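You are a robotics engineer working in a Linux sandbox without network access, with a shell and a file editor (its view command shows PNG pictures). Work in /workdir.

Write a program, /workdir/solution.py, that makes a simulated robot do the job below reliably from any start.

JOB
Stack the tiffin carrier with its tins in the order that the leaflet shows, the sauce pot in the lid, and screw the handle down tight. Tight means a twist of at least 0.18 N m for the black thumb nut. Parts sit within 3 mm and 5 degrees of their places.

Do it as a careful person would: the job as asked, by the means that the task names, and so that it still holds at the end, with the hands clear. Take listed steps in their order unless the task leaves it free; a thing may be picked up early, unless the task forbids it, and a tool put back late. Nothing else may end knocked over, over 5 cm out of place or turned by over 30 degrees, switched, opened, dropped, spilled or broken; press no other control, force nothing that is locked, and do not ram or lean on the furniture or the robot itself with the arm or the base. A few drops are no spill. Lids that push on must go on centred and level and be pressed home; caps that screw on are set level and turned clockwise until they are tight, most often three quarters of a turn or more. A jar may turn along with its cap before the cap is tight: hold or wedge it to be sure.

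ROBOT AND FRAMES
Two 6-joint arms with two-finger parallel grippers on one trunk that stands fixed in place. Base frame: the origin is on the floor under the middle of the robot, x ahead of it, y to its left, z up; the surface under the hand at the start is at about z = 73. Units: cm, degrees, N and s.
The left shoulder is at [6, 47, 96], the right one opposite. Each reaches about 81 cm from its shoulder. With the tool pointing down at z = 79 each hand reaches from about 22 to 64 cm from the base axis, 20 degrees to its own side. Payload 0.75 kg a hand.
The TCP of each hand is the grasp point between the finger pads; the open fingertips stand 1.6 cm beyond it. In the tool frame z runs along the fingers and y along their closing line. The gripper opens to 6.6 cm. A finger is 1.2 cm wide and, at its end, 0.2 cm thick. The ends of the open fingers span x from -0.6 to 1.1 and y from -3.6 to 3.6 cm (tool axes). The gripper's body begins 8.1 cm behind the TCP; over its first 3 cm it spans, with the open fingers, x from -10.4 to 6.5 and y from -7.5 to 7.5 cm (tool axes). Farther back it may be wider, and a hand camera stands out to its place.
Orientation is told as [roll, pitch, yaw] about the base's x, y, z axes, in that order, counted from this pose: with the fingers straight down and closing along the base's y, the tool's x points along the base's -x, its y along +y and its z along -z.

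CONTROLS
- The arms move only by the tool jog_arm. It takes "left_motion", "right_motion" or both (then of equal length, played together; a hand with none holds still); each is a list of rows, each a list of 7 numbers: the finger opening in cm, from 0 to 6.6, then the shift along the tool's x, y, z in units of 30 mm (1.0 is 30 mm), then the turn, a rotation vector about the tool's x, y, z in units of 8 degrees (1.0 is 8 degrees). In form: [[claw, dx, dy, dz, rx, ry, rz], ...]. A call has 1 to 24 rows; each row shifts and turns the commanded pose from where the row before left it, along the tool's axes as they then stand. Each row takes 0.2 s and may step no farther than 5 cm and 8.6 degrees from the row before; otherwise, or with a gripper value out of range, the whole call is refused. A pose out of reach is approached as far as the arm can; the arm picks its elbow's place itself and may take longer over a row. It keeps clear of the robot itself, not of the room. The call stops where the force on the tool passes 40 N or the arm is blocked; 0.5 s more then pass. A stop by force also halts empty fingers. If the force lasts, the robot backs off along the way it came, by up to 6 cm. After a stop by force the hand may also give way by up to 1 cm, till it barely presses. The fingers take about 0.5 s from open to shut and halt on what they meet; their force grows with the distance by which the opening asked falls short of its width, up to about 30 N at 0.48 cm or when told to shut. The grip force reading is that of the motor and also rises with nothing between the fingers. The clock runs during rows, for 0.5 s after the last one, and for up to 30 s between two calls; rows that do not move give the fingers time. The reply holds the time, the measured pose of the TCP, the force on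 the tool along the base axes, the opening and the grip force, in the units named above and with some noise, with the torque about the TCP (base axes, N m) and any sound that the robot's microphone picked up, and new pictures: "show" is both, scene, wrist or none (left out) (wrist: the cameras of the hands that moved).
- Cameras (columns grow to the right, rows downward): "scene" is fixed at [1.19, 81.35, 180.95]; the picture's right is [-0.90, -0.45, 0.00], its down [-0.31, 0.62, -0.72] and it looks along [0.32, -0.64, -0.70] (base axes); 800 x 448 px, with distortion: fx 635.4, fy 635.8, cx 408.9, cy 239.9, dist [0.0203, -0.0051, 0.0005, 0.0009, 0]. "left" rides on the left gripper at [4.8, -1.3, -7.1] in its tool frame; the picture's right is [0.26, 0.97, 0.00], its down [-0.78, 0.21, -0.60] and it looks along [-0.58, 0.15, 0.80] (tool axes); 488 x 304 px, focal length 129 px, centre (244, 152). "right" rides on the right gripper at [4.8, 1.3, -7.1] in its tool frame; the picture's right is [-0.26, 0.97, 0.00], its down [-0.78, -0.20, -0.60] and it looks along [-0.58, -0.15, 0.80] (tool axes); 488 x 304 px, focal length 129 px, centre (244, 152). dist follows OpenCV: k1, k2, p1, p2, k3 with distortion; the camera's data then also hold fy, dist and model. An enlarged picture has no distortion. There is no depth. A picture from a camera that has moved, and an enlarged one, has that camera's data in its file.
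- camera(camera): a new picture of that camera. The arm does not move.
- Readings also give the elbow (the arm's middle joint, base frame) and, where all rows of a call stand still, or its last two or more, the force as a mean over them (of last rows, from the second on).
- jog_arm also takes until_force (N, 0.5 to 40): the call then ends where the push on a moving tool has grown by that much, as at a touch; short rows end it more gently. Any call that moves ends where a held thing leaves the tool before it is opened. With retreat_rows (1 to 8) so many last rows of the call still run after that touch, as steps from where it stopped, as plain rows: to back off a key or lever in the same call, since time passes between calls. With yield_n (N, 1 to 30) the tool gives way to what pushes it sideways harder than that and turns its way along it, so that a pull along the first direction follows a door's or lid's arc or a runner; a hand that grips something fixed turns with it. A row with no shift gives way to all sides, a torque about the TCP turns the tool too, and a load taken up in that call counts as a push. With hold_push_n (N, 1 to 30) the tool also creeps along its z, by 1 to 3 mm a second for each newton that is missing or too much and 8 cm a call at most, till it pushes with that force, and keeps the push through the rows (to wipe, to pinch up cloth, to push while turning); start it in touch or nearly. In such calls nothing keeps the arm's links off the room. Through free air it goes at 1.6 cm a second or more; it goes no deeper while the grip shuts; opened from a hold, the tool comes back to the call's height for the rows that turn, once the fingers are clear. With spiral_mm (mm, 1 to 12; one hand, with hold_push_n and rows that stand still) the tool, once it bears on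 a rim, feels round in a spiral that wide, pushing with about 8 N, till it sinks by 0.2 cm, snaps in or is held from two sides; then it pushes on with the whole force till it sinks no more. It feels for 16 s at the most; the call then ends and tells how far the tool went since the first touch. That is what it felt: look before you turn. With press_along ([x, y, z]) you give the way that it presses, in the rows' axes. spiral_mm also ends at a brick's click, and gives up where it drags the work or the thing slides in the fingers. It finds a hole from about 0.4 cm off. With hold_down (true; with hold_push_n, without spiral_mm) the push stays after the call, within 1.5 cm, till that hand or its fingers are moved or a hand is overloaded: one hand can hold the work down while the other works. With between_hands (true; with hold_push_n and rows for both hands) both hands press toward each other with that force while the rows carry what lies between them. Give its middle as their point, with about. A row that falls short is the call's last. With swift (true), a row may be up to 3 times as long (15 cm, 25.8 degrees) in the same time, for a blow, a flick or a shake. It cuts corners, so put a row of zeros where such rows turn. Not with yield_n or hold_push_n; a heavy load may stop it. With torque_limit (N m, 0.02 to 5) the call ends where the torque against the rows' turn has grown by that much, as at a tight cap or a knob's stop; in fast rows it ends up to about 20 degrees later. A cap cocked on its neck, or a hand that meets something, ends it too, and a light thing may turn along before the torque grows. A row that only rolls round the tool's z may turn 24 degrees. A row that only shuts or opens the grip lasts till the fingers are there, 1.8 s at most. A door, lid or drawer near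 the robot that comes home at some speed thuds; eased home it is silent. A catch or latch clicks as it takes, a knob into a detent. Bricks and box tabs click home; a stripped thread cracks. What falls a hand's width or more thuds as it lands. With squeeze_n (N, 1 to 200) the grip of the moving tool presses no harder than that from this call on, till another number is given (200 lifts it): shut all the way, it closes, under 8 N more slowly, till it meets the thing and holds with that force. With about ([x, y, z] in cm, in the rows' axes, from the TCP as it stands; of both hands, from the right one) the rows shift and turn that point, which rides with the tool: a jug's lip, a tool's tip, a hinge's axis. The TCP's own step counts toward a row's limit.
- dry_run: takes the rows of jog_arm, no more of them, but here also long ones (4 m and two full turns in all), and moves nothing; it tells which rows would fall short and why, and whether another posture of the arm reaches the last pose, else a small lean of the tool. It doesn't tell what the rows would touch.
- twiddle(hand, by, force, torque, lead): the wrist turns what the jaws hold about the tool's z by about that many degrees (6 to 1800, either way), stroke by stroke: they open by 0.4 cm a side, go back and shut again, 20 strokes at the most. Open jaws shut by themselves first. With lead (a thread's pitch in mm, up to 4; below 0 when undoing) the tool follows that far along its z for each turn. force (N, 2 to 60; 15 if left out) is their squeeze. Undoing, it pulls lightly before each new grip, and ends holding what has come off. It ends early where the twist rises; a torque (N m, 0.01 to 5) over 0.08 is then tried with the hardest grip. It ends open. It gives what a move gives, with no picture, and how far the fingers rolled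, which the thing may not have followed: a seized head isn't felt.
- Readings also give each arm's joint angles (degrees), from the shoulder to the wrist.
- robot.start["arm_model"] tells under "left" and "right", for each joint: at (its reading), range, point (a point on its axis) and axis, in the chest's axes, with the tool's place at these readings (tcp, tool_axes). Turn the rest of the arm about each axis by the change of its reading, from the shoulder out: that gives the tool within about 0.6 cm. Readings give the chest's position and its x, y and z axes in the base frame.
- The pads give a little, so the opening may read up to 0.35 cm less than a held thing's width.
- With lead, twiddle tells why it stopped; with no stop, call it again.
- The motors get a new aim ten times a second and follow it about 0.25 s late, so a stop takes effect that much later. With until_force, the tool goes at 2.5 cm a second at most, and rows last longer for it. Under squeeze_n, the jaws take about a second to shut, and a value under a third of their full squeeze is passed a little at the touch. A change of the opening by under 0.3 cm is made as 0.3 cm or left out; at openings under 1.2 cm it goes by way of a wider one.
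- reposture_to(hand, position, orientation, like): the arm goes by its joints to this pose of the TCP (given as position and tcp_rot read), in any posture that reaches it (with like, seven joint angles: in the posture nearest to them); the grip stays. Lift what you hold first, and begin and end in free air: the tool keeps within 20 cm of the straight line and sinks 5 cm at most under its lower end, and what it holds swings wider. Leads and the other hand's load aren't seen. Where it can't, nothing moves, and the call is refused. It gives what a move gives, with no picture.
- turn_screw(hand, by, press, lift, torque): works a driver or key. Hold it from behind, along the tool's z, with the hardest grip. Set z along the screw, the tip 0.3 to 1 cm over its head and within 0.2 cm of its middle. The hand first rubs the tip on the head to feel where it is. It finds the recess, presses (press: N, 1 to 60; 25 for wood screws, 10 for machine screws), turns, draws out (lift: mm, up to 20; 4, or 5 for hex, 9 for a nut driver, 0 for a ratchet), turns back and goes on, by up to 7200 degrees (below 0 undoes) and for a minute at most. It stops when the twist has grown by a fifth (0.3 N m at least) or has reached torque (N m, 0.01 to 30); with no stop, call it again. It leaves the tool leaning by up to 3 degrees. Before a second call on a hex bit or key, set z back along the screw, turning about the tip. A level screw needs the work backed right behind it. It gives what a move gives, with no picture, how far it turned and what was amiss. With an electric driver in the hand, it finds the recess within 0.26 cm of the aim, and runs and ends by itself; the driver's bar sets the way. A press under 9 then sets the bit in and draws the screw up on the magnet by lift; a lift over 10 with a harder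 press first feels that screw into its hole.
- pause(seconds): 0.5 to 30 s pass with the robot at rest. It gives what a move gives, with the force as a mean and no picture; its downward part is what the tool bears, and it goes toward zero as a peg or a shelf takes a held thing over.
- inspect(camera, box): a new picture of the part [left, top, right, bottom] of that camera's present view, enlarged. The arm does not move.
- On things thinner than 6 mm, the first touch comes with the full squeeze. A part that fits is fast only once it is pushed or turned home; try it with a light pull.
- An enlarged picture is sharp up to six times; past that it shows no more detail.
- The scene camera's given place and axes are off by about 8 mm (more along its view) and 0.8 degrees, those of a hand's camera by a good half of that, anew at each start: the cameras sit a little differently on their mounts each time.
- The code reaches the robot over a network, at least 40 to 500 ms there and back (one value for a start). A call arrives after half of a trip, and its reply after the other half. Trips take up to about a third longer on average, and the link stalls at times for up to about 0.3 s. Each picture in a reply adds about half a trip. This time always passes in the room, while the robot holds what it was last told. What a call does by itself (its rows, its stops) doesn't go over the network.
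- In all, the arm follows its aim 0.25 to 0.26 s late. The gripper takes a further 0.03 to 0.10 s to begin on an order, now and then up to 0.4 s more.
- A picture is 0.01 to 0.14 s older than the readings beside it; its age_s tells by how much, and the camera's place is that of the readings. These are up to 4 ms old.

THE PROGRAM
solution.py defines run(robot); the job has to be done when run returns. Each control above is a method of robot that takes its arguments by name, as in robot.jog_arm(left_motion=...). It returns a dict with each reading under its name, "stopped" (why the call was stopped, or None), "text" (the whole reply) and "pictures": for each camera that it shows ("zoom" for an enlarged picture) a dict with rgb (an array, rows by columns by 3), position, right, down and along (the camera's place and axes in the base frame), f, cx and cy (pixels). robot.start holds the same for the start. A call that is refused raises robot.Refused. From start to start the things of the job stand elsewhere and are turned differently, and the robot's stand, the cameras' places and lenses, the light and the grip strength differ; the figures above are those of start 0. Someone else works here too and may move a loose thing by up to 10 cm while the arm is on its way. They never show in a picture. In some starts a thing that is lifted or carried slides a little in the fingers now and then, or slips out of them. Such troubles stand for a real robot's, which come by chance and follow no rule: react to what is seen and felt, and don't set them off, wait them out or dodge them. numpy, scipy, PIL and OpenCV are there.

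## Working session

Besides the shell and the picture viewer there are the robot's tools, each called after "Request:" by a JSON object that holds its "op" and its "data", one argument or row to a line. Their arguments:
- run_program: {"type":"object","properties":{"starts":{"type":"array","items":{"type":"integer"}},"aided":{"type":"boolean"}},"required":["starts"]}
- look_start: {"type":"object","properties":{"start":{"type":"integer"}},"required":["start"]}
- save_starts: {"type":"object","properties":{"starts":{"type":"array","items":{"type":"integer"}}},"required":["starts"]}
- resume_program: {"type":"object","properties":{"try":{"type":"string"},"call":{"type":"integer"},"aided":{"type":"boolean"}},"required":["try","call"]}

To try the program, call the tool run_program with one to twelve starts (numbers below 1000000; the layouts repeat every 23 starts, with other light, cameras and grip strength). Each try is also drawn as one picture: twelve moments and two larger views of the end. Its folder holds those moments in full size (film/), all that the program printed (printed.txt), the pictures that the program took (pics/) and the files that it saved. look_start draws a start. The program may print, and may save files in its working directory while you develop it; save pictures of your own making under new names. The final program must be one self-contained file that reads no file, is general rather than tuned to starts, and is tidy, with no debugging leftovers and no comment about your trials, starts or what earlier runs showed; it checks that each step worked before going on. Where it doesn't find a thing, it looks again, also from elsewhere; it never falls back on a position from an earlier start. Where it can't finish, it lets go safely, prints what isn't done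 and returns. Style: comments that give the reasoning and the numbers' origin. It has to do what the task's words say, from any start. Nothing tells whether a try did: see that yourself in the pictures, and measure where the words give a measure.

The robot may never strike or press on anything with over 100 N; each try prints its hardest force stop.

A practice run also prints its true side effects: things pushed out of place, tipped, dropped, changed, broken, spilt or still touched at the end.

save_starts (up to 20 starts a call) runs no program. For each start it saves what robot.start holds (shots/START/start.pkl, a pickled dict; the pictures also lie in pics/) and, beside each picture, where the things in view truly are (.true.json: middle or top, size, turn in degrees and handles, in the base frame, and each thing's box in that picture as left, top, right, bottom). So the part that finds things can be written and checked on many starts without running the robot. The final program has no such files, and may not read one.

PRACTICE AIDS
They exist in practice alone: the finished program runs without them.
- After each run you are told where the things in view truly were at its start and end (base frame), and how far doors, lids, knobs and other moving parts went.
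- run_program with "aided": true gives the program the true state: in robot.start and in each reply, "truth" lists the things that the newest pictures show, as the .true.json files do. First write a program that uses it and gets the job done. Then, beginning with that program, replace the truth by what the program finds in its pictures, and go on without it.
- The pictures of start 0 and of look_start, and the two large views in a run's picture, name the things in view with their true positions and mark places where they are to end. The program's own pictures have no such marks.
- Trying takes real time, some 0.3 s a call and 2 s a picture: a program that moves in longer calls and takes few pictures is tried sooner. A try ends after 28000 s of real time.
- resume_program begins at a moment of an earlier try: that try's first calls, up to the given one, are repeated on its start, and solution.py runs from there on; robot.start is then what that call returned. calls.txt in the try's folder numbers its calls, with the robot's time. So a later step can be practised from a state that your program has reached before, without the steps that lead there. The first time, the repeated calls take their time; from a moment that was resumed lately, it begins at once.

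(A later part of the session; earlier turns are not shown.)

```bash
cd /workdir && cat src/9a_scout.py src/9b_plans.py
```

```text
# ---------------------------------------------------------------------------
# Looking round
# ---------------------------------------------------------------------------

# Views of the right arm that cover its half of the table from above the rods, with the wrist
# turned enough to tell its errors apart: the TCP's place, its heading, and leans ahead and aside.
VIEWS = [((31, -39, 103), 0, 0, 0), ((51, -39, 103), 0, 8, 0), ((44, -30, 102), 100, 0, 12),
         ((50, -17, 103), 15, 15, 0), ((46, -13, 103), 15, 52, 0), ((33, -13, 103), 0, 0, -8),
         ((42, -26, 102), -75, 0, -10)]
PARTS = [(colour + " tin", "tin") for colour in TIN_COLOURS] + [
    ("lid", "lid"), ("frame", "frame"), ("pot", "pot"), ("handle", "handle"), ("nut 1", "nut"), ("nut 2", "nut")]
GRID = np.dstack([*(np.indices(MAP_SIZE) * CELL + CORNER[:, None, None]), np.full(MAP_SIZE, BOARD_TOP)])
PADS = shift(.2, 0, 1.)         # the middle of the fingertips' hold, in the tool's frame
SLIDE = np.array([.55, .13, .7, 5, 11, 11])     # how far a held thing may have slid and swung there


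class Lost(Trouble):
    """A thing is not where it was believed to be."""

    def __init__(self, thing):
        super().__init__(f"the {thing.name} is not where it was")
        self.thing = thing


def view_pose(arm, place, yaw, ahead, aside):
    return (shift(*np.multiply(place, [1, arm.side, 1])) @ turn_z(arm.side * yaw) @ turn_y(-ahead)
            @ turn_x(arm.side * aside) @ DOWN)


def feet(thing, pose):
    """Points that must be on the board for a thing to rest flat on it."""
    return carry(pose, {"handle": [*RODS, 4.4 * UP], "nut": [.6 * UP, 2 * UP]}.get(thing.kind, [0 * UP]))


def moved_by(thing, pose):
    """How far another pose would take a thing, seen from above; round things have no heading."""
    points = [0 * UP, 2 * UP] if thing.kind in ROUND else RODS
    return np.linalg.norm((carry(pose, points) - carry(thing.pose, points))[:, :2], axis=1).max()


class Scout:
    """Finds the things and keeps track of them."""

    def __init__(self, robot):
        self.left, self.right = self.arms = [Arm(robot, "left"), Arm(robot, "right")]
        self.world = World(self.arms)
        self.part = {name: Thing(name, kind) for name, kind in PARTS}
        self.frame = self.part["frame"]

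    def load(self, arm):
        return next((thing for thing in self.world.things if thing.place.hand is arm), None)

    def other(self, arm):
        return self.left if arm is self.right else self.right

    def travel(self, arm, goal):
        """Takes a hand, with its load, to about a pose, clear of everything."""
        thing, other = self.load(arm), self.other(arm)
        if (np.abs(arm.miss(goal)) < [1.5, 1.5, 1.5, 8, 8, 8]).all():
            return
        room = Room(self.world, thing, added=[(other.blocks(), other.tool)])
        arm.sync()
        poses = route(arm, arm.read, arm.as_read(goal), room, thing and (thing.solids, thing.place.pose))
        if poses is None:
            raise Trouble(f"the {arm.name} hand finds no clear way")
        arm.follow([arm.joints(pose) for pose in poses])

    def park(self, arm):
        if np.linalg.norm(arm.miss(arm.parked)[:3]) > 5:
            self.travel(arm, arm.true(arm.parked))

    def survey(self):
        for arm in self.arms:
            # Tipping the shoulder back lifts the hand, also from the edge of its reach.
            arm.send(sweep(arm, arm.aim, arm.forward(arm.joints(arm.aim) + [0, -10, 0, 0, 5, 0])))
        pictures = []
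        for arm in (self.right, self.left):
            arm.send(sweep(arm, arm.aim, arm.parked))
            arm.sync()
        for arm in self.arms:
            for view in VIEWS:
                arm.send(sweep(arm, arm.aim, view_pose(arm, *view)))
                pictures.append(arm.picture())
            arm.send(sweep(arm, arm.aim, arm.parked))
        self.calibrate(pictures)
        chart = Map(pictures)
        missing = [thing for thing in self.part.values() if not self.find(thing, chart)]
        self.world.lasting = len(self.world.sightings)
        for thing in missing:
            with contextlib.suppress(Trouble):      # it may show once other things have been taken away
                self.seek(thing)

    def calibrate(self, pictures):
        """The board's straight edges, seen in many postures, give the arms' errors."""
        world = self.world
        balance(pictures)
        world.board = Thing("board", "board", Place(find_board(pictures), [3, 3, .01, .02, .02, 3]))
        world.things, world.sightings, world.lasting = [world.board], [], None
        world.refine([board_only(picture) for picture in pictures], [world.board], (6, 6, 3), .25)
        world.sightings.clear()
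        if len(world.refine(pictures, [world.board], (1.5, .7), .25)) < len(pictures) / 2:
            raise Trouble("the board's edges don't match the pictures")

    def read_leaflet(self):
        for arm in (self.right, self.left):
            self.park(self.other(arm))
            self.travel(arm, view_pose(arm, *VIEWS[4]))
            zoom = arm.zoom(arm.picture(), on_leaflet(self.world.board.pose, 10, 5), 15)
            order = zoom and read_order(zoom, self.world.board.pose)
            if order:
                return order
        raise Trouble("the leaflet can't be read")

    def resting(self, thing, pose):
        """The place of a thing at about `pose`. Away from the board's edge it rests flat, on the board or the table."""
        how = posture(thing.kind, pose)
        if thing.kind == "nut" and how == LYING:
            pose = pose @ roll_to(-pose[2])
        rest = RESTS[thing.kind][how]
        plane = pose @ inv(rest)
        on_board = self.world.inside(feet(thing, pose)).min() > .8
        on_table = self.world.inside(carry(pose, skin(thing.solids))).max() < -.2
        z = BOARD_TOP if on_board else TABLE_TOP
        if (on_board or on_table) and tilt(plane) < 5 and plane[2, 3] < z + 1:
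            return Place(levelled(plane, z) @ rest, own_axes(FLAT, rest))
        return Place(pose, own_axes(LOOSE, rest))

    def find(self, thing, chart):
        """Searches a map for a thing, upright or else lying, on the table where nothing else is known to be."""
        world = self.world
        x, y, _ = np.moveaxis(GRID - world.board.pose[:3, 3], -1, 0)
        free = (world.inside(GRID) > -13) & (x > -21) & ((x < 19) | (np.abs(y) > 30))       # not on the leaflet
        for other in world.things:
            if other not in (thing, world.board) and not other.place.hand and other.pose[2, 3] < BOARD_TOP + 3:
                taken = {"nut": 2.2, "pot": 3, "handle": 1.5}.get(other.kind, 5.5)
                free &= np.linalg.norm(GRID[..., :2] - other.pose[:2, 3], axis=2) > taken
        kind, colour, top = thing.top
        for rest in RESTS[kind][:INVERTED]:
            score, headings = search(chart, kind, colour, top @ rest)
            cell = np.unravel_index(np.where(free, score, -9).argmax(), MAP_SIZE)
            plane = shift(*GRID[cell]) @ turn_z(headings[cell])
            debug("search", thing.name, score[cell], pp(plane))
            if score[cell] < (1 if kind == "nut" else thing.match):     # shadows pass for a nut up to 0.9
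                continue
            if kind == "nut":       # too small to be fitted from afar; it is examined before it is taken
                thing.place = self.resting(thing, levelled(plane, world.ground(GRID[cell])) @ rest)
            elif not self.verify(thing, plane @ rest, chart.pictures):
                continue
            world.things += [thing] * (thing not in world.things)
            return True
        return False

    def verify(self, thing, guess, pictures):
        """Gives a thing the place near a guess where it fits the pictures. False if it doesn't."""
        world, before = self.world, thing.place
        # Of the two headings that look alike, keep to the one that the thing had.
        if before and not tilt(guess) and np.cos((heading(guess) - heading(thing.pose)) * RAD) < 0:
            guess = guess @ turn_z(180)
        rough = thing.place = Place(guess, own_axes(LOOSE, guess))
        world.refine(pictures, [thing], (1.2, .8), .4)
        thing.place = self.resting(thing, thing.pose)
        world.sightings = [sighting for sighting in world.sightings if sighting.place is not rough]
        matches = world.refine(pictures, [thing], (.5,), .4)
        debug("found", thing.name, pp(thing.pose), np.array(matches))
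        if max(matches, default=0) < thing.match:
            world.sightings = [sighting for sighting in world.sightings if sighting.place is not thing.place]
            thing.place = before
        return thing.place is not before

    def seek(self, thing):
        """Looks for a thing from one view after another, beginning where it was last seen."""
        last = thing.pose if thing.place else self.world.board.pose
        views = [(arm, view_pose(arm, *view)) for arm in self.arms if not self.load(arm) for view in VIEWS]
        pictures = []
        for arm, view in sorted(views, key=lambda item: apart(item[1], last)):
            if not self.load(self.other(arm)):
                self.park(self.other(arm))
            self.travel(arm, view)
            pictures.append(arm.picture())
            if self.find(thing, Map(pictures)):
                return
        raise Trouble(f"the {thing.name} is not to be seen")

    def examine(self, nut, picture):
        """The best fit of a nut in any posture. Black on black, its collar shows only in an enlarged picture."""
        world, place, options = self.world, nut.place, []
        middle = carry(nut.pose, 1.2 * UP)
        zoom = picture.arm.zoom(picture, middle, 3.5) or picture
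        for how, rest in enumerate(RESTS["nut"]):
            plane = shift(*middle[:2], world.ground(middle)) @ turn_z(heading(place.pose @ inv(rest)))
            spread = own_axes([.8, .8, .4, 6, 6, 25 if how == LYING else .1], rest)
            for angle in range(0, 360, 45 if how == LYING else 360):
                nut.place = self.resting(nut, plane @ turn_z(angle) @ rest)
                likely = np.minimum(spread, 5 * nut.place.spread)
                fit = world.fit(zoom, nut, .2, world.explore([zoom], nut, nut.pose, likely, shift(z=1.2), 1500))
                if fit:
                    # Edges found count for a posture and edges missed against it. An inverted
                    # nut has much the outline of an upright one, but of one that is 6 mm too low.
                    sunk = carry(nut.pose - zoom.camera() @ fit.found, UP)[2]
                    options.append(((fit.match - .5) * len(fit.points) / (1 + (sunk / .5) ** 2), fit))
        nut.place = place
        debug("examined", np.array([o[0] for o in options]))
        return max(options, key=lambda option: option[0], default=(0, None))[1]

    def confirm(self, thing, picture):
        """Measures a standing thing anew. False if it was moved or has fallen over; it has then been found again."""
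        world = self.world
        fits = ([self.examine(thing, picture)] if thing.kind == "nut"
                else [world.fit(picture, thing, doubt) for doubt in (.4, 1.2)])
        best = max(filter(None, fits), key=lambda fit: fit.match, default=None)
        if best and best.match > thing.match:
            found = best.picture.camera() @ best.found
            toppled = posture(thing.kind, found) != posture(thing.kind, thing.pose)
            moved, place = moved_by(thing, found), self.resting(thing, found)
            if moved > .3 or toppled or thing.kind == "nut" or place.spread.min() < thing.place.spread.min() / 2:
                thing.place = place     # else the earlier pictures still count
            world.sightings.append(Sighting(best, thing.place))
            world.adjust()
            debug("confirm", thing.name, best.match, "moved", moved, pp(thing.pose))
            return moved < 1.5 and not toppled
        debug("confirm failed", thing.name, best and best.match)
        if not self.find(thing, Map([picture])):
            raise Lost(thing)
        return False

    def track(self, thing, picture, witnesses=()):
        """Measures how a held thing sits in the fingers, in a picture from that hand.

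        From one side, a swung thing can look much like a straight one. So each guess is also
        held against the other camera's pictures, and has to fit the better the larger the slip is.
        """
        world, hand, before, options = self.world, thing.place.hand, thing.place.pose, []
        pivot = inv(before) @ PADS
        pivot[:2, 3] = 0        # on the thing's axis, about which a tin turns as its wall slides along
        for pictures in [[], [picture], [picture, *witnesses]][:2 + bool(witnesses)]:
            fit = world.fit(picture, thing, .25, world.explore(pictures, thing, thing.pose, SLIDE, pivot, 3000))
            if fit:
                pose = hand.lens() @ fit.found
                seen = [other.match for view in witnesses if (other := world.fit(view, thing, .3, hand.tool @ pose))]
                slip = np.abs(to_vector(inv(before @ pivot) @ pose @ pivot) / SLIDE).sum()
                options.append((fit.match + .5 * np.mean(seen or 0) - .04 * slip, fit, pose))
        _, fit, pose = max(options, key=lambda option: option[0], default=(0, None, None))
        if not fit or fit.match < .6:
            raise Lost(thing)
        thing.place = Place(pose, HELD, hand)
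        world.sightings.append(Sighting(fit, thing.place))
        debug("track", thing.name, fit.match, np.array([o[0] for o in options]), to_vector(inv(before @ pivot) @ pose @ pivot))
# ---------------------------------------------------------------------------
# Grasps, and choosing where to take and to put things
# ---------------------------------------------------------------------------

# pose: the tool in the thing's frame. opening: the fingers on the way in. width: what they close on.
# useful: held so, an upright part can go onto the carrier, and a toppled one can be given a quarter turn.
Grasp = collections.namedtuple("Grasp", "pose opening width cost useful")
ABOVE = 5.      # the hand looks from this high over a grasp, and leaves by the same way
LEANS = (0, 12, -12, 24, -24)
TURNING = 40    # a hand that leans so, and 50 degrees the other way after a quarter turn, stays 1 cm off the board


def pinch(azimuth, radius, z, spin, lean, depth):
    """A tool whose pads meet a point, with the fingertips `depth` beyond it, leaning about its closing line.

    At a spin of 90 degrees the closing line is radial. The pads' middle is 0.2 cm along the tool's x.
    A leaning finger's corner hangs lower, so it goes in less deep.
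    """
    return (turn_z(azimuth) @ shift(radius, 0, z) @ turn_z(spin) @ DOWN @ turn_y(lean)
            @ shift(-.2 * (radius > 0), 0, depth - 1.6 - .55 * abs(np.sin(lean * RAD))))


@functools.lru_cache(None)
def grasps(kind, side, how):
    if how != UPRIGHT:
        return [grasp._replace(pose=inv(RESTS[kind][how]) @ grasp.pose) for grasp in toppled_grasps(kind, side, how)]
    found = []
    for azimuth, lean in itertools.product(range(0, 360, 15), LEANS + (TURNING,) * (kind in ROUND)):
        cost, from_ear = abs(lean) / 12, min(azimuth % 180, -azimuth % 180)
        if kind == "tin" and from_ear >= 30:
            # By the wall, short of the food. Only half way between the ears does the hand pass
            # between the rods, and only on one side of the fingers does the camera see an ear.
            found += [Grasp(pinch(azimuth, 5.36, 3., spin * side, lean, .85), 2.6, .26, cost + (spin > 0),
                            from_ear == 90 and spin < 0 and not lean) for spin in (-90, 90)]
        elif kind == "lid":
            found.append(Grasp(pinch(azimuth, 0, 1.1, 90, lean, .45), OPEN, 5.2, cost, not from_ear and cost < 2))
        elif kind == "pot":
            found.append(Grasp(pinch(azimuth, 0, 2., 90, lean, .45), 6.2, 4.4, cost, cost < 2))
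        elif kind == "nut":
            found.append(Grasp(pinch(azimuth, 0, 1.3, 90, lean, .65), 4., 2.6, cost, not lean))
        elif kind == "handle" and not from_ear:
            found.append(Grasp(pinch(azimuth, 0, 4.4, 0, lean, .9), 3.6, 1.64, cost, cost < 2))
        elif kind == "frame" and not from_ear:
            # By a rod below its thread, closing along the frame so that it can't swing down.
            found += [Grasp(pinch(azimuth, ROD_X, 16.2, spin, lean, .8), 3., .6, cost, False) for spin in (-90, 90)]
    return found


def toppled_grasps(kind, side, how):
    """Grasps of a part that is not upright, in the frame of the plane that it rests on."""
    for lean in (*LEANS, TURNING):
        cost, turns = abs(lean) / 12, lean == TURNING
        if kind == "handle":
            # To turn it, the fingers have to close along it, and only a leg is thin enough that way.
            # On one of the legs the hand's camera ends on the high side.
            for s, spin in itertools.product((1, -1), (90, -90)):
                leg = RESTS[kind][how] @ shift(s * 4.62, 0, .2) @ turn_y(-s * 23.3) @ shift(z=1.7) @ turn_x(-90)
                yield Grasp(leg @ pinch(0, 0, .3, spin, lean, .7) @ shift(-.2), 2., .4, cost,
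                            turns and spin < 0 and s == side)
            # Across its grip it can only be moved, as from the lid, where the pot is in the way of its legs.
            for spin in (0, 180):
                yield Grasp(shift(y=-4.4) @ pinch(0, 0, 1.55, spin, lean, .65), 3., 1.55, cost + 1, False)
        elif how == LYING:
            # The nut's top is toward x, the side from which it is set upright. At a pinch it is taken by its ends.
            for spin in (0, 180):
                yield Grasp(pinch(0, 0, 1.3, spin, lean, .65), 4., 2.6, cost, turns and not spin)
                yield Grasp(shift(-.3) @ pinch(0, 0, 1.3, spin + 90, lean, .65), 3.6, 2., cost + 2, False)
        else:
            yield from (Grasp(pinch(0, 0, .95, spin, lean, .65), 4., 2.6, cost, turns) for spin in range(0, 360, 15))


def merit(arm, pose, grasp, room):
    """How good a grasp of a thing at `pose` is; None where it is out of reach or too close to something."""
    tool = pose @ grasp.pose
    raised = shift(z=ABOVE) @ tool
    ease = arm.ease(tool)
    ease = min(ease, arm.ease(raised)) if ease > 2 else ease
    if ease <= 2:
        return None
    tips = carry(tool, np.vstack(fingers(grasp.opening)))
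    under = (tips[:, 2] - room.ground(tips)).min()      # a fingertip may just rest on the board's edge
    clear = min(room.around(arm, shift(z=z) @ tool, grasp.opening) for z in (0, 2.5)) if under > -.2 else 0
    sight = np.linspace(carry(raised, arm.mount[:3, 3]), tool[:3, 3], 8)
    above = min(room.around(arm, raised, OPEN), room.furniture(sight)) if clear > .5 else 0
    if above < 1:
        return None
    return min(ease, 20) / 10 + min(clear, above, 2.5) + 4 * min(under - .3, 0) - grasp.cost


def ranked(arm, thing, pose, room, useful=False):
    """The possible grasps of a thing at `pose`, or only the useful ones, as (merit, grasp), best first."""
    options = [(merit(arm, pose, grasp, room), grasp)
               for grasp in grasps(thing.kind, arm.side, posture(thing.kind, pose)) if grasp.useful or not useful]
    return sorted((option for option in options if option[0] is not None), key=lambda option: -option[0])


def spots(world, margin, step):
    """Level places on the board, `margin` within its edge."""
    points = carry(world.board.pose, [[u, v, .8] for u in np.arange(margin - 44, 44.1 - margin, step)
                                      for v in np.arange(margin - 17, 17.1 - margin, step)])
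    return np.c_[points[:, :2], np.full(len(points), BOARD_TOP)]


def reach(arm, points):
    return np.linalg.norm((points - arm.shoulder)[..., :2], axis=-1)


def bearing(arm, point):
    return np.arctan2(*(point - arm.shoulder)[1::-1]) / RAD


def plan_move(world, thing, wanted, added=(), turning=False):
    """An arm, its grasp and a free place to take a thing to; None if there are none.

    `wanted(place, room)` gives a place's merit, or None. Shapes in `added` will come to stand in the room.
    With `turning`, the thing ends a quarter turn nearer to upright.
    """
    left, right = world.arms
    now, later = Room(world, thing), Room(world, thing, added=added)
    how = posture(thing.kind, thing.pose) - turning
    radius = {"nut": 1.3, "pot": 2.2, "handle": 5.}.get(thing.kind, TIN_RADIUS)
    points = spots(world, min(radius + 1.5, 4.), 2.)
    free = np.array([np.linalg.norm(later.cloud[:, :2] - point[:2], axis=1).min() for point in points]) - radius

    def plans_at(point, arm, picks):
        worth = None
        for angle in range(0, 360, 15):
            place = shift(*point) @ turn_z(angle) @ RESTS[thing.kind][how]
            if world.inside(feet(thing, place)).min() < 2.5 or later.round_thing(thing.solids, place) < 1.2:
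                continue
            worth = worth if angle and thing.kind in ROUND and how != LYING else wanted(place, later)
            for first, grasp in picks * (worth is not None):
                rolled = place @ inv(roll_to(grasp.pose[:3, 2])) if (thing.kind, how) == ("nut", LYING) else place
                second = merit(arm, rolled, grasp, now)
                if second is not None:
                    # A long turn of the wrist makes a thing swing in the fingers.
                    turn = abs(arm.joints(rolled @ grasp.pose)[5] - arm.joints(thing.pose @ grasp.pose)[5])
                    yield worth + first + second - turn / 180, arm, grasp, rolled
                    break

    for arm in [thing.place.hand] if thing.place.hand else [right, left]:
        picks = ([(0, thing.grasp._replace(pose=inv(thing.place.pose)))] if thing.place.hand
                 else ranked(arm, thing, thing.pose, now, useful=turning))
        # Roomy places come first that the right hand reaches with ease; a leaning tool reaches 8 cm farther.
        cost = np.abs(reach(right, points) - 43).clip(9) + reach(arm, points).clip(58) - 2 * free.clip(max=7)
        cost += .1 * np.linalg.norm(points - thing.pose[:3, 3], axis=1)
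        possible = (free > 1.2) & (reach(arm, points) < 66 + radius) & bool(picks)
        found = (list(plans_at(point, arm, picks)) for point in points[possible][np.argsort(cost[possible])][:80])
        plans = sum(itertools.islice(filter(None, found), 4), [])
        if plans:
            return max(plans, key=lambda plan: plan[0])[1:]
    return None


def best_merit(arm, thing, place, room, useful):
    return max((worth for worth, _ in ranked(arm, thing, place, room, useful)), default=None)
```

```bash
cd /workdir && cat src/9c_worker.py src/9d_fitter.py
```

```text
# ---------------------------------------------------------------------------
# Taking things and putting them down
# ---------------------------------------------------------------------------

EMPTY = .12     # shut fingers that read less hold nothing: the thinnest hold is a tin's wall
GENTLE, FIRM = 10, 200      # N: a third of the full squeeze for the pot's thin plastic, and no limit


class Worker(Scout):
    def pick(self, arm, thing, grasp):
        """Takes a thing. False if it turns out to stand elsewhere, so that the grasp must be chosen anew."""
        self.make_way(arm, thing.pose)
        arm.claw = OPEN
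        self.travel(arm, shift(z=ABOVE) @ thing.pose @ grasp.pose)
        if not self.still_suits(arm, thing, grasp):
            return False
        arm.claw = grasp.opening
        arm.settle(shift(z=2.5) @ thing.pose @ grasp.pose, .3, 2)
        if not self.still_suits(arm, thing, grasp):
            return False
        thing.home = thing.pose
        self.close_on(arm, thing, grasp)
        arm.settle(shift(z=3) @ arm.tool, .5, 2, .5)
        self.track(thing, arm.picture())
        return True

    def still_suits(self, arm, thing, grasp):
        return self.confirm(thing, arm.picture()) and merit(arm, thing.pose, grasp, Room(self.world, thing)) is not None

    def close_on(self, arm, thing, grasp):
        goal = thing.pose @ grasp.pose
        arm.settle(shift(z=1) @ goal, .2, 3)
        arm.settle(goal, step=.5)
        debug("at", thing.name, arm.miss(goal), arm.force)
        if arm.force[2] > TOUCH:        # a fingertip bears on something, and would scrape along it
            arm.move(shift(z=.3) @ arm.tool, .3)
        arm.grip(0, squeeze_n=GENTLE if thing.kind == "pot" else FIRM)
        debug("shut", arm.gap, grasp.width, arm.miss(goal))
        if not grasp.width - .45 < arm.gap < grasp.width + .3 or arm.gap < EMPTY:
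            self.withdraw(arm, grasp.opening)
            raise Trouble(f"the fingers missed the {thing.name}")
        thing.grasp = grasp
        thing.place = Place(inv(arm.tool) @ thing.pose, HELD, arm)

    def make_way(self, arm, pose):
        """Parks the other hand if it is near where this one is to work."""
        if apart(self.other(arm).tool, pose) < 30:
            self.park(self.other(arm))

    def withdraw(self, arm, opening, height=ABOVE):
        """Opens and rises. A leaning finger may be under what it held, so it first backs out."""
        arm.grip(opening)
        if leaning(arm.tool):
            arm.move(arm.tool @ shift(z=-2), .5)
        arm.move(shift(z=height) @ arm.tool)

    def put(self, arm, place):
        thing = self.load(arm)
        self.make_way(arm, place)
        self.travel(arm, shift(z=2.5) @ place @ inv(thing.place.pose))
        with contextlib.suppress(Lost):     # what has swung far swings back as it touches down
            self.track(thing, arm.picture())
        goal = place @ inv(thing.place.pose)
        arm.settle(shift(z=.8) @ goal, .3, 3)
        arm.settle(goal, .2, 2, .3)
        debug("put", thing.name, arm.miss(goal), arm.force)
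        thing.place = self.resting(thing, thing.pose)
        self.withdraw(arm, thing.grasp.opening)
        arm.grip(OPEN)
        self.confirm(thing, arm.picture())

    def relocate(self, thing, wanted, added=(), turning=False):
        """Moves a thing, which may be in a hand already, to a place that is `wanted`. False if there is no way to."""
        plan = plan_move(self.world, thing, wanted, added, turning)
        if plan:
            arm, grasp, place = plan
            debug("relocate", thing.name, arm.name, pp(place), grasp.cost, turning)
            if thing.place.hand or self.pick(arm, thing, grasp):
                self.put(arm, place)
        return bool(plan)

    def put_back(self, thing):
        """Takes a thing to a free place of the board, or else, if it is in a hand, to where it came from."""
        if not self.relocate(thing, lambda place, room: best_merit(self.right, thing, place, room, True) or -3):
            if not thing.place.hand:
                raise Trouble(f"the {thing.name} could not be taken")
            self.put(thing.place.hand, thing.home)

    def fetch(self, thing):
        """Gets a thing upright into the right hand, held so that it can go onto the carrier."""
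        arm = self.right
        if thing not in self.world.things:
            self.seek(thing)
        useful, any_grasp = (functools.partial(best_merit, arm, thing, useful=flag) for flag in (True, False))
        for _ in range(12):
            if self.load(arm) is thing:
                return
            room, toppled = Room(self.world, thing), posture(thing.kind, thing.pose) != UPRIGHT
            options = ranked(arm, thing, thing.pose, room, useful=True)
            if options and not toppled:
                self.pick(arm, thing, options[0][1])
            elif not (toppled and self.relocate(thing, useful, turning=True) or self.relocate(thing, useful)):
                # Second best is a place from which the right hand can move it on.
                if ranked(arm, thing, thing.pose, room) or not self.relocate(thing, any_grasp):
                    break
        raise Trouble(f"the {thing.name} could not be taken")

# ---------------------------------------------------------------------------
# Fitting the parts. The right hand does it; the left one's camera watches from the side.
# ---------------------------------------------------------------------------

# pose: where a part ends, in the frame's axes. leads: its points that have to find their way in,
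# which are its holes' lower ends or the middle of its underside. entry: how far above its end they do.
Seat = collections.namedtuple("Seat", "pose leads entry")
BASE_HEIGHT = .8


def seats(order):
    """The parts' names and seats, in the order in which they go on."""
    def on_rods(z, hole):
        return Seat(shift(z=z), RODS + hole * UP, ROD_TOP - z - hole)

    lid, middle = BASE_HEIGHT + 4 * TIN_HEIGHT, np.zeros((1, 3))
    handle, nuts = lid + .8, lid + 1.2      # on the lid's ears, and on the handle's
    plan = {f"{colour} tin": on_rods(BASE_HEIGHT + i * TIN_HEIGHT, 2.28) for i, colour in enumerate(order)}
    plan |= {"lid": on_rods(lid, .13), "pot": Seat(shift(z=lid + .5), middle, 1.1), "handle": on_rods(handle, 0)}
    return plan | {f"nut {i + 1}": Seat(shift(x, 0, nuts), middle, ROD_TOP - nuts) for i, x in enumerate(RODS[:, 0])}


SHOVED = np.array([.5, .5, .1, 2, 2, 3])        # the carrier's doubts while a part bears on its rods
LET_GO = np.array([.3, .3, .3, 3, 3, 10])       # how far a part may settle as the fingers open
BINDING = 14    # N: the joints' friction changes a force reading by up to 10
STILL_THERE = .65       # on the crowded carrier a true fit matches .75 of an outline or more, a false one up to .55
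WATCH = 37      # degrees between the line of the rods and the left camera's view, away from the right arm
FULL_CARRIER = (Cylinder(5.6, 0, 15), Block((-8.5, 8.5), (-1.1, 1.1), (0, ROD_TOP)))


def camera_at(arm, eye, target):
    """The tool's pose that puts its camera at `eye`, with `target` 22 degrees off its axis, away from the fingers."""
    along = (target - eye) / np.linalg.norm(target - eye)
    down = UP - along * along[2]        # the camera hangs below the hand, so its picture is upside down
    down /= np.linalg.norm(down)
    pose = shift(*eye)
    pose[:3, :3] = np.c_[np.cross(down, along), down, along]
    return pose @ turn_x(-22) @ inv(arm.mount)


def landings(kind, seat):
    """Where a loose part may come to rest on the carrier: poses in its frame, with their spreads and pivots.

    Any part may stick on its way down. The pot may also stand on its ring or beside it. The handle
    may lean by some 20 degrees, swing about either rod, or lie on the lid to either side of the pot.
    """
    if kind == "pot":
        return [(seat.pose @ turn_z(a) @ shift(out, 0, z) @ turn_z(-a), np.array([1, 1, .3, lean, lean, .1]), None)
                for out, z, lean, step in ((0, 0, 4, 360), (1.5, .9, 12, 90), (4.9, 0, 4, 45))
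                for a in range(0, 360, step)]
    if kind == "handle":
        standing = [(seat.pose, np.array([.1, .1, .5, 20, 6, swing]), shift(x, 0, .2))
                    for x in RODS[:, 0] for swing in (6, 30)]
        return standing + [(seat.pose @ turn_z(angle) @ shift(0, -1.3, -.3) @ RESTS[kind][LYING],
                            np.array([1., .4, 1., 10, 12, 5]), shift(z=2)) for angle in (0, 180)]
    return [(seat.pose @ shift(z=z), LET_GO * [1, 1, 3, 1, 1, 1], None) for z in np.arange(0, seat.entry, 2)]


def crowds(thing, pose, carrier):
    """Whether a thing at `pose` is too near the carrier for a hand to get at it.

    The hand's body is 6.5 cm deep on its slimmest side; a tin can be taken by its far wall.
    """
    x, y, _ = carry(inv(carrier) @ pose, skin(thing.solids)).T
    gap = min(np.hypot(x, y).min() - 5.6, np.hypot((np.abs(x) - ROD_X).clip(0), y).min() - 1.1)
    return gap < (1.8 if thing.kind == "tin" else 6.5)


class Fitter(Worker):
    def __init__(self, robot):
        super().__init__(robot)
        self.seat, self.fitted = {}, []

    def loose(self):
        return [thing for thing in self.world.things if thing not in (self.frame, self.world.board)]

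    def unfitted(self):
        return [self.part[name] for name in self.seat if self.part[name] not in self.fitted]

    def in_reach(self, pose):
        """With the tool upright over a rod, the right arm is all but straight at 55 cm."""
        spans = reach(self.right, carry(pose, RODS))
        return spans.max() < 55 and spans.min() > 36 and np.ptp(spans) < 7 and tilt(pose) < 2

    def work_places(self):
        """Places for the frame where the right hand gets at both rods, the least crowded first."""
        arm = self.right
        points = spots(self.world, 6.5, 1.)
        points = points[np.abs(reach(arm, points) - 46) < 5.5]
        places = [shift(*point) @ turn_z(bearing(arm, point) + 80) for point in points]

        def cost(place):
            # At y = -16 the left camera gets near enough, and the strip that both hands reach stays free.
            return (10 * sum(crowds(thing, thing.pose, place) for thing in self.loose())
                    + .2 * apart(place, self.frame.pose) + max(abs(place[1, 3] + 16), 2) ** 2 / 4)

        return [place @ turn_z(angle) for place in sorted(places, key=cost)[:40] for angle in (0, 180)]

    def set_up(self):
        """Brings the frame within reach, after clearing a place for it."""
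        arm, frame = self.right, self.frame
        for _ in range(8):
            if self.in_reach(frame.pose):
                return
            room = Room(self.world, frame)
            picks = ranked(arm, frame, frame.pose, room)
            plans = ((grasp, place) for place in self.work_places() for _, grasp in picks
                     if min(arm.ease(shift(z=z) @ place @ grasp.pose) for z in (0, ABOVE)) > 5
                     and abs(arm.joints(place @ grasp.pose)[5] - arm.joints(frame.pose @ grasp.pose)[5]) < 90)
            grasp, place = next(plans, (None, None))
            if not grasp:
                raise Trouble("the frame is out of reach")
            debug("work place", pp(place), grasp.cost)
            then = Room(self.world, *self.world.things, added=[(FULL_CARRIER, place)])
            blockers = [thing for thing in self.loose() if crowds(thing, thing.pose, place) or (
                apart(thing.pose, place) < 20 and not any(ranked(a, thing, thing.pose, then) for a in self.arms))]
            if blockers:
                self.clear(blockers[0], place)
            elif self.pick(arm, frame, grasp):
                self.put(arm, place)
        raise Trouble("the frame could not be brought within reach")

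    def clear(self, thing, carrier):
        """Moves a thing away from the carrier's place, if possible to where it can be taken for fitting."""
        def wanted(place, room):
            if not crowds(thing, place, carrier):
                return best_merit(self.right, thing, place, room, True) or -3

        if not self.relocate(thing, wanted, [(FULL_CARRIER, carrier)]):
            raise Trouble(f"the {thing.name} can't be moved out of the way")

    def watch(self):
        """Brings the left camera to where it sees the rod that the right hand hides from its own."""
        arm, top = self.left, carry(self.frame.pose, [0, 0, ROD_TOP])
        line = heading(self.frame.pose) % 180
        views = (camera_at(arm, top + carry(turn_z(line - WATCH - aside) @ turn_y(-above), [far, 0, 0]), top - 5 * UP)
                 for far in (27, 31, 35) for aside in (0, 10, -10, 20, -20) for above in (15, 25))
        view = next((view for view in views if arm.ease(view) > 5), None)
        if view is None:
            raise Trouble("the left camera can't be brought to the carrier")
        if np.linalg.norm(arm.miss(view)[:3]) > 4:
            arm.claw = OPEN
            self.travel(arm, view)

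    def hover(self):
        """Brings the right camera to where it looks down on the whole top of the carrier."""
        above = carry(self.frame.pose, (ROD_TOP + 9) * UP)
        self.travel(self.right, shift(*above) @ turn_z(bearing(self.right, above)) @ DOWN)

    def facing(self, thing):
        """A held part's seat, turned the way that suits the right hand and the left camera."""
        seat = self.seat[thing.name]

        def worth(angle):
            tool = self.frame.pose @ seat.pose @ turn_z(angle) @ shift(z=seat.entry) @ inv(thing.place.pose)
            # The fingers should be beside a round part as the left camera sees it, not before it.
            hiding = abs(tool[:3, 1] @ carry(turn_z(heading(self.frame.pose) - WATCH), [1, 0, 0]))
            roll = self.right.joints(tool)[5]
            return min(self.right.ease(tool), 30) - 10 * hiding - abs(roll + 30) / 30

        angle = max(range(0, 360, 180 if len(seat.leads) == 2 else 10), key=worth)
        return seat._replace(pose=seat.pose @ turn_z(angle))

    def offsets(self, thing, seat):
        """Where a part's leads are, counted from where they end."""
        return carry(inv(self.frame.pose @ seat.pose) @ thing.pose, seat.leads) - seat.leads

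    def sunk(self, thing, seat):
        """No part can be below its seat: such a fit has taken something else for it, as the ring for the pot."""
        return self.offsets(thing, seat)[:, 2].mean() < -.4

    def over(self, thing, seat, height):
        """The tool's pose that holds a part level at some height over its seat."""
        return upright(self.frame.pose @ seat.pose @ shift(z=height)) @ inv(thing.place.pose)

    def look(self, touched):
        """Measures the carrier with both cameras, and returns the left and the right picture.

        The cameras and the carrier get new places: it is the one thing against the other that counts here.
        """
        if apart(self.right.tool, self.frame.pose) > 12:
            self.hover()
        if apart(self.left.tool, self.frame.pose) > 30:
            self.watch()
        for arm in self.arms:
            arm.stance = Place(arm.stance.pose, BENT, guess=shift())
        self.frame.place = Place(self.frame.pose, SHOVED if touched else FLAT, guess=levelled(self.frame.pose))
        pictures = [arm.picture() for arm in self.arms]
        for doubts, least in (((.6, .3), .5), ((1.2, .4), .35)):
            matches = self.world.refine(pictures, [self.frame], doubts, least)
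            debug("look", np.array(matches))
            if len(matches) == 2:
                return pictures
        raise Lost(self.frame)

    def observe(self, thing, seat, touched, zoomed):
        """Measures a part against the carrier, and returns its offsets."""
        world, frame = self.world, self.frame
        side, own = pictures = self.look(touched)
        zooms = self.close_ups(side, thing.pose, seat)
        if thing.place.hand:
            self.track(thing, own, zooms)
        else:
            thing.place = Place(world.explore(pictures + zooms, thing, thing.pose, LET_GO, None, 3000), HELD)
        matches = world.refine(pictures, [thing], (.6, .3), .4)
        debug("whole", np.array(matches), pp(frame.pose), (self.offsets(thing, seat) - seat.entry * UP).ravel() * 10)
        if zoomed:
            matches = world.refine(zooms + self.close_ups(own, thing.pose, seat), [thing, frame], (.2, .1), .3)
            debug("zooms", np.array(matches), pp(frame.pose), (self.offsets(thing, seat) - seat.entry * UP).ravel() * 10, tilt(thing.pose))
        if np.mean(matches or 0) < .45 or self.sunk(thing, seat):
            raise Lost(thing)
        return self.offsets(thing, seat)

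    def close_ups(self, whole, pose, seat):
        """Enlarged pictures of a part's ears, as far as the fingers don't hide them, or of all of a small part."""
        if len(seat.leads) == 1:
            targets = [(carry(pose, [0, 0, 1.2]), 3.4)]
        else:
            targets = [(ear, 2.5) for ear in carry(pose, seat.leads)
                       if whole.shows(carry(inv(whole.camera()), [ear]))[0]]
        return [zoom for target in targets if (zoom := whole.arm.zoom(whole, *target))]

    def check_hold(self, thing, seat):
        """The hand makes up for a slide in its fingers, as long as that doesn't bring it against the rods."""
        arm, tool = self.right, self.over(thing, seat, 0)
        room = gap_to(arm.blocks(), tool, carry(self.frame.pose, skin(self.frame.solids[:2])))
        swing = tilt(thing.grasp.pose @ thing.place.pose)
        debug("hold", room, swing, arm.ease(tool))
        if room < .8 or swing > (8 if thing.kind == "nut" else 15) or arm.ease(tool) < -3:
            raise Trouble(f"the {thing.name} has slid too far in the fingers")

    def line_up(self, thing, seat):
        """Brings a held part's leads to 7 mm over their entries. A hole is 0.7 mm wider all round than a rod."""
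        arm = self.right
        arm.settle(self.over(thing, seat, seat.entry + 1.5), .3, 3)
        self.observe(thing, seat, touched=False, zoomed=False)
        self.check_hold(thing, seat)
        arm.settle(self.over(thing, seat, seat.entry + .7), .2)
        self.observe(thing, seat, touched=False, zoomed=True)
        arm.trim(self.over(thing, seat, seat.entry + .7), carry(thing.place.pose, seat.leads), .035)
        debug("trimmed", (self.offsets(thing, seat) - seat.entry * UP).ravel() * 10)

    def approach(self, thing):
        seat = self.seat[thing.name] = self.facing(thing)
        self.travel(self.right, self.over(thing, seat, seat.entry + 3.5))
        self.watch()
        self.confirm(self.frame, self.left.picture())
        return seat

    def thread(self, thing, seat):
        """Gets a part's holes onto both rods, or the pot into its ring."""
        arm = self.right
        for _ in range(5):
            self.line_up(thing, seat)
            # The shoulder alone lowers the hand by a centimetre; the other joints stick where they are.
            arm.nudge([0, 1.3, 0, 0, 0, 0])
            height = self.offsets(thing, seat)[:, 2].min()
            debug("plunged", (self.offsets(thing, seat) - seat.entry * UP).ravel() * 10)
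            if thing.kind == "nut":     # a turn there and back helps it off the tip's shoulder
                roll = arm.joints(arm.aim)[5]
                arm.roll(min(roll + 70, STROKE), 13)
                arm.roll(roll, 13)
                height = self.offsets(thing, seat)[:, 2].min()
            arm.move(shift(z=max(seat.entry - 1.2, .3) - height) @ arm.tool, .3)
            offsets = self.observe(thing, seat, touched=True, zoomed=True)
            if offsets[:, 2].max() < seat.entry - .45 and np.abs(offsets[:, :2]).max() < .5:
                return
            arm.move(shift(z=seat.entry + 1 - offsets[:, 2].min()) @ arm.tool, .5)
        raise Trouble(f"the {thing.name} would not go on")

    def slide_down(self, thing, seat, bottom):
        """Slides a threaded part down to a height over its seat. Where it binds, it is eased back and measured anew."""
        arm = self.right
        for _ in range(4):
            self.frame.place = Place(levelled(self.frame.pose), FLAT)
            with contextlib.suppress(Stopped):
                for height in np.arange(bottom, self.offsets(thing, seat)[:, 2].min() - .5, 2.)[::-1]:
                    arm.move(self.over(thing, seat, height), .4, until_force=BINDING)
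                return
            debug("binds", arm.reply["stopped"], arm.force, self.offsets(thing, seat).ravel() * 10)
            arm.move(shift(z=.6) @ arm.tool, .3)
            self.observe(thing, seat, touched=True, zoomed=True)
        raise Trouble(f"the {thing.name} binds on the rods")

    def lower(self, thing, seat):
        """Takes a threaded part to its seat and lets go."""
        arm = self.right
        self.slide_down(thing, seat, .7)
        if seat.entry > 4:      # after a long way down, what is known of the hand's place is stale
            self.observe(thing, seat, touched=True, zoomed=False)
        with contextlib.suppress(Stopped):
            arm.settle(self.over(thing, seat, -.05), .15, 2, .3, until_force=BINDING)
        debug("seated", arm.reply["stopped"], self.offsets(thing, seat).ravel() * 10, arm.force)
        thing.place = Place(thing.pose, HELD)
        arm.grip(thing.grasp.opening)
        arm.move(shift(z=3) @ arm.tool, .5)

    def sits(self, thing, seat):
        """Whether a part is well within the job's 3 mm and 5 degrees."""
        offsets = self.offsets(thing, seat)
        x, y, z = offsets.mean(0)
        debug("sits", thing.name, offsets.ravel() * 10, tilt(thing.pose))
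        return z < .2 and np.hypot(x, y) < .25 and tilt(thing.pose) < 4 and np.abs(offsets).max() < .7

    def join(self, thing):
        """Makes a part that sits in its place one with the carrier."""
        self.world.things.remove(thing)
        self.fitted.append(thing)
        self.reshape()
        self.frame.match = .55      # the parts have play on the rods, which the carrier's one shape leaves out
        if thing.kind in ("tin", "lid"):
            self.frame.top = *thing.top[:2], self.seat[thing.name].pose

    def detach(self, thing):
        """Makes a part of the carrier a thing of its own again."""
        thing.place = Place(self.frame.pose @ self.seat[thing.name].pose, HELD)
        self.world.things.append(thing)
        self.fitted.remove(thing)
        self.reshape()

    def reshape(self):
        self.frame.solids = tuple(SHAPES["frame"] + [solid.moved(*self.seat[part.name].pose[[0, 2], 3])
                                                     for part in self.fitted for solid in part.solids])

    def aboard(self, thing):
        """Whether a loose part is anywhere on the carrier."""
        return (thing in self.world.things and apart(thing.pose, self.frame.pose) < ROD_X + 1
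                and BOARD_TOP + .5 < thing.pose[2, 3] < BOARD_TOP + ROD_TOP + 2)

    def on_carrier(self, thing):
        """Whether a loose part is on the carrier and the right way up."""
        return self.aboard(thing) and posture(thing.kind, thing.pose) == UPRIGHT

    def caught(self, thing):
        """Whether a part that has fallen or hopped is on the carrier; if so, it gets its place there."""
        world, seat, options = self.world, self.seat[thing.name], []
        side, own = self.look(touched=False)
        views = [self.left.zoom(side, carry(self.frame.pose @ seat.pose, 2 * UP), 10) or side, own]
        for guess, spread, pivot in landings(thing.kind, seat):
            pose = world.explore(views, thing, self.frame.pose @ guess, spread, pivot, 6000)
            thing.place, before = Place(pose, HELD), thing.place
            matches = [fit.match if (fit := world.fit(view, thing, .3)) else 0 for view in views]
            options.append((0 if self.sunk(thing, seat) else np.mean(matches), thing.place))
            thing.place = before
        match, place = max(options, key=lambda option: option[0])
        debug("caught", np.array([o[0] for o in options]), pp(place.pose))
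        if match > STILL_THERE:
            thing.place = place
        return match > STILL_THERE

    def check_top(self):
        """Measures the fitted handle and pot anew: a jolt can make these light parts hop and come down elsewhere."""
        handle, pot = self.part["handle"], self.part["pot"]
        if handle in self.fitted:
            self.detach(handle)
            if not self.caught(handle):
                raise Lost(handle)
            if self.on_carrier(handle):
                self.observe(handle, self.seat["handle"], touched=False, zoomed=True)
                if self.sits(handle, self.seat["handle"]):
                    self.join(handle)
        if pot in self.fitted:
            # The ring leaves it no room to be a little out of place: it is in, or a centimetre higher.
            self.detach(pot)
            zooms = self.close_ups(self.look(touched=False)[0], pot.pose, self.seat["pot"])
            fits = [self.world.fit(zoom, pot, .3) for zoom in zooms]
            debug("pot", [fit and fit.match for fit in fits])
            if not any(fit and fit.match > STILL_THERE for fit in fits):
                raise Lost(pot)
            self.join(pot)
```

```bash
cd /workdir && sed -n 1,90p src/9e_nuts.py; cat src/9f_job.py
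```

```text
# ---------------------------------------------------------------------------
# Screwing the handle down. The lid rocks on the top tin's rim, so a nut that is
# tightened alone tips it: both are first run down till they touch, then tightened.
# ---------------------------------------------------------------------------

ON_ROD = np.array([.3, .3, .3, .05, .05, .05])      # a nut's doubts once the rod holds it upright
STROKE, PITCH = 150., .1        # the last joint rolls from minus to plus this much; the thread is M6 x 1
THREAD = .65    # a nut's thread takes hold this far above the handle
FINGERTIPS = .95    # above a nut's underside: on its body, and 1 cm clear of the handle's grip all round
HOLDING = 9     # N: more than the arm's friction as it rises, less than it takes to tip the full carrier
SLACK = .08     # the first nut stops this far above the handle; the second goes on till it is snug
SNUG = .15      # N m: well over the 0.05 that a free nut takes
ENOUGH = .21    # N m: the 0.18 asked for, and the 0.03 by which a reading strays
TIGHT = .26     # N m: as far beyond that as the carrier stands without turning along


class Screwer(Fitter):
    def gauge(self, nut, seat):
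        """How far a nut on its rod is above the handle."""
        world = self.world
        side, own = self.look(touched=False)
        zooms = self.close_ups(side, nut.pose, seat)
        poses = [self.frame.pose @ seat.pose @ shift(z=height) for height in np.arange(0, seat.entry, .4)]
        fits = [fit for pose in poses for zoom in zooms if (fit := world.fit(zoom, nut, .4, pose))]
        best = max(fits, key=lambda fit: fit.match, default=None)
        if not best or best.match < .55:
            raise Lost(nut)
        pose = upright(best.picture.camera() @ best.found)
        nut.place = Place(pose, ON_ROD)
        world.refine(zooms + self.close_ups(own, pose, seat), [nut, self.frame], (.2, .1), .3)
        debug("gauge", best.match, pp(self.frame.pose), self.offsets(nut, seat)[0] * 10)
        return self.offsets(nut, seat)[0, 2]

    def over_nut(self, pose, height=0.):
        """The upright tool, turned as it is now, with its fingers round a nut or some way above."""
        level = turn_z(heading(self.right.tool @ DOWN)) @ DOWN
        return shift(*pose[:3, 3] + (FINGERTIPS + 1.6 + height) * UP) @ level

    def take_nut(self, pose):
        arm, goal = self.right, self.over_nut(pose)
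        arm.claw = 3.8
        arm.settle(shift(z=1.5) @ goal, .2, 3)
        arm.settle(goal, .12, 3, .5)
        arm.trim(goal, [[0, 0, 1.]], .05, 4)
        debug("take nut", arm.miss(goal), arm.force)
        arm.grip(0, squeeze_n=FIRM)
        if not 2.2 < arm.gap < 2.9:
            raise Trouble("the fingers missed a nut on its rod")

    def let_go_of_nut(self):
        """Open fingers would catch on the handle's grip as the wrist winds back, so they rise above it."""
        self.withdraw(self.right, 3.4, 3)

    def run_down(self, nut, seat):
        """Turns a threaded nut down to the handle. It slides freely to about 6 mm above it.

        A gauging is good to half a millimetre and the lead of a stroke is exact, so each
        of the last few gaugings, less the lead since, is a vote on the nut's height.
        """
        arm, votes = self.right, np.zeros(0)
        slack = SLACK if nut.name == "nut 1" else -SLACK
        for _ in range(16):
            arm.roll(-STROKE)
            votes = np.r_[votes[-4:], self.gauge(nut, seat)]
            height = np.median(votes)
            if height < slack + .02:
                return
            self.take_nut(nut.pose)
            turn = min(360 * (height - slack) / PITCH, 2 * STROKE)
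            free = arm.roll(turn - STROKE, 13, torque_limit=SNUG)
            votes -= (arm.joints(arm.read)[5] + STROKE) / 360 * PITCH
            debug("stroke", arm.reply["stopped"], arm.joints(arm.read)[5], arm.reply["right_ft_torque"], arm.force, votes * 10)
            self.let_go_of_nut()
            if (turn < 2 * STROKE) if free else (height < .3):
                return
        raise Trouble(f"{nut.name} does not run down its rod")

    def screw_on(self, nut, seat):
        """Takes a nut that is on its rod down to the handle, unless an earlier part has to be seen to first."""
        if nut.place.hand:
            self.slide_down(nut, seat, .8)
            nut.place = Place(upright(nut.pose), ON_ROD)
            self.let_go_of_nut()
        self.travel(self.right, self.over_nut(nut.pose, 3))
        self.check_top()
        if self.unfitted()[0] is nut:
            self.run_down(nut, seat)
            self.join(nut)

    def take_off(self, nut):


# ---------------------------------------------------------------------------
# The job: its steps in order, and what is done when one of them goes wrong
# ---------------------------------------------------------------------------

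class Job(Screwer):
    def __init__(self, robot):
        super().__init__(robot)
        self.troubles = (Trouble, robot.Refused, ValueError)        # the last: a fit with nothing to go by
        self.missing = []       # things that are not where they were believed to be
        self.finished = False

    def do(self):
        self.persist(self.survey)
        self.seat = seats(self.persist(self.read_leaflet))
        for _ in range(2 * len(self.seat) + 1):     # parts may have to be fitted anew
            if self.unfitted():
                self.persist(self.fit_next)
                save(self, "installed " + " ".join(part.name for part in self.fitted[-1:]))
                continue
            # Tightening one nut rocks the lid and may ease the other, so the first is tried again at the end.
            twists = {name: self.persist(self.tighten, self.seat[name]) for name in ("nut 2", "nut 1", "nut 2")}
            self.persist(self.check_top)
            self.finished = not self.unfitted()
            if self.finished:
                print("The carrier is stacked; its nuts have borne {:.2f} and {:.2f} N m.".format(*twists.values()))
                return
        raise Trouble("the parts keep coming out of place")

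    def fit_next(self):
        """Takes the next part to its seat, from the table or from where it has stuck on the carrier."""
        thing = self.unfitted()[0]
        if not self.on_carrier(thing):
            if not self.fitted:     # only the bare frame is light enough to be carried by a rod
                self.set_up()
            self.uncover(thing)
            self.fetch(thing)
            seat = self.approach(thing)
            self.check_top()
            if self.unfitted()[0] is not thing:
                return self.put_back(thing)
            self.thread(thing, seat)
        (self.screw_on if thing.kind == "nut" else self.bed)(thing, self.seat[thing.name])

    def bed(self, thing, seat):
        """Gets a part that is on the carrier to sit."""
        arm = self.right
        for _ in range(4):
            if thing.place.hand:
                self.lower(thing, seat)
            offsets = self.observe(thing, seat, touched=False, zoomed=True)
            if self.sits(thing, seat):
                return self.join(thing)
            guided = thing.kind != "pot" and np.abs(offsets[:, :2]).max() < .6      # by the rods
            if not guided and self.uncover(thing):
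                continue
            self.retake(thing)
            if not guided:
                arm.move(shift(z=seat.entry + 1.5 - offsets[:, 2].min()) @ arm.tool, .3, until_force=BINDING)
                self.thread(thing, seat)
        raise Trouble(f"the {thing.name} does not sit in its place")

    def retake(self, thing):
        """Takes a part that is on the carrier as it was held before."""
        arm = self.right
        arm.claw = thing.grasp.opening
        if thing.kind == "handle":      # fingers that close from wide open take up to 18 degrees of its lean out
            arm.claw, lean = OPEN, np.clip(np.arctan2(*thing.pose[2, 1:3]) / RAD, -18, 18)
            thing.place = Place(shift(z=-abs(np.sin(lean * RAD))) @ thing.pose @ turn_x(-lean), HELD)
        self.travel(arm, shift(z=3) @ thing.pose @ thing.grasp.pose)
        self.close_on(arm, thing, thing.grasp)

    def uncover(self, thing):
        """Takes the later parts off the carrier, the last one first. True if there were any."""
        names = list(self.seat)
        later = [self.part[name] for name in names[:names.index(thing.name):-1]]
        later = [part for part in later if part in self.fitted or self.aboard(part)]
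        for part in later:
            if part in self.fitted:
                self.detach(part)
            if self.on_carrier(part) and part.kind == "nut":
                self.take_off(part)
            elif self.on_carrier(part):
                self.retake(part)
                if not self.lift_clear(self.right, part):
                    raise Trouble(f"the {part.name} does not come off")
            self.put_back(part)
        return bool(later)

    def persist(self, step, *arguments):
        """Tries a step several times, with the hands emptied and the scene looked over in between."""
        for attempt in range(6):
            try:
                if attempt:
                    self.empty_hands()
                    self.find_missing()
                return step(*arguments)
            except self.troubles as trouble:
                print("Trouble:", trouble)
                debug("TROUBLE", traceback.format_exc())
                if isinstance(trouble, Lost) and trouble.thing not in self.missing:
                    self.missing.append(trouble.thing)
        raise Trouble("six tries at one step have failed")

    def lift_clear(self, arm, thing):
        """Lifts a held thing off the rods or the board. False if it is fast there, as a nut on its rod may be."""
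        if not self.on_carrier(thing):
            arm.move(shift(z=2) @ arm.tool, .5)
            return True
        rise = self.frame.pose[2, 3] + ROD_TOP - thing.pose[2, 3]
        if thing.kind != "nut" or rise < .4:
            with contextlib.suppress(Stopped):
                arm.move(shift(z=max(rise, 0) + 2) @ arm.tool, .5, until_force=BINDING)
                return True
        return False

    def empty_hands(self):
        """Puts back what a hand still holds and can lift; otherwise the hand opens and rises."""
        for arm in self.arms:
            thing = self.load(arm)
            if thing:
                arm.grip(0)
                if arm.gap > EMPTY and self.lift_clear(arm, thing):
                    self.put_back(thing)
                    continue
                thing.place = Place(thing.pose, LOOSE)
                self.missing += [thing] * (thing not in self.missing)
            self.withdraw(arm, min(max(arm.gap + 1, arm.claw), OPEN), 3)

    def find_missing(self):
        """A part that was last known on the carrier, or over it, is first looked for there."""
        for thing in sorted(self.missing, key=lambda thing: thing is not self.frame):
            aloft = thing is not self.frame and thing.grasp and thing.pose[2, 3] > BOARD_TOP + .5 and (
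                apart(thing.pose, self.frame.pose) < 12)
            if aloft:
                self.right.claw = OPEN
                self.hover()
            if not (aloft and self.caught(thing)):
                self.seek(thing)
            self.missing.remove(thing)

    def leave(self):
        """Ends with both hands empty and far from the work, as far as that can be done safely."""
        if not self.finished:
            with contextlib.suppress(*self.troubles):
                self.empty_hands()
            parts = self.unfitted() if self.seat else [part for part in self.part.values() if part is not self.frame]
            print("Not done:", *(f"fitting the {part.name}," for part in parts), "tightening the nuts.")
        for arm in self.arms[::-1]:
            with contextlib.suppress(*self.troubles):
                if self.world.things[1:]:
                    self.park(arm)


def run(robot):
    job = Job(robot)
    try:
        job.do()
    except Trouble as trouble:
        print("Giving up:", trouble)
    finally:
        job.leave()
```

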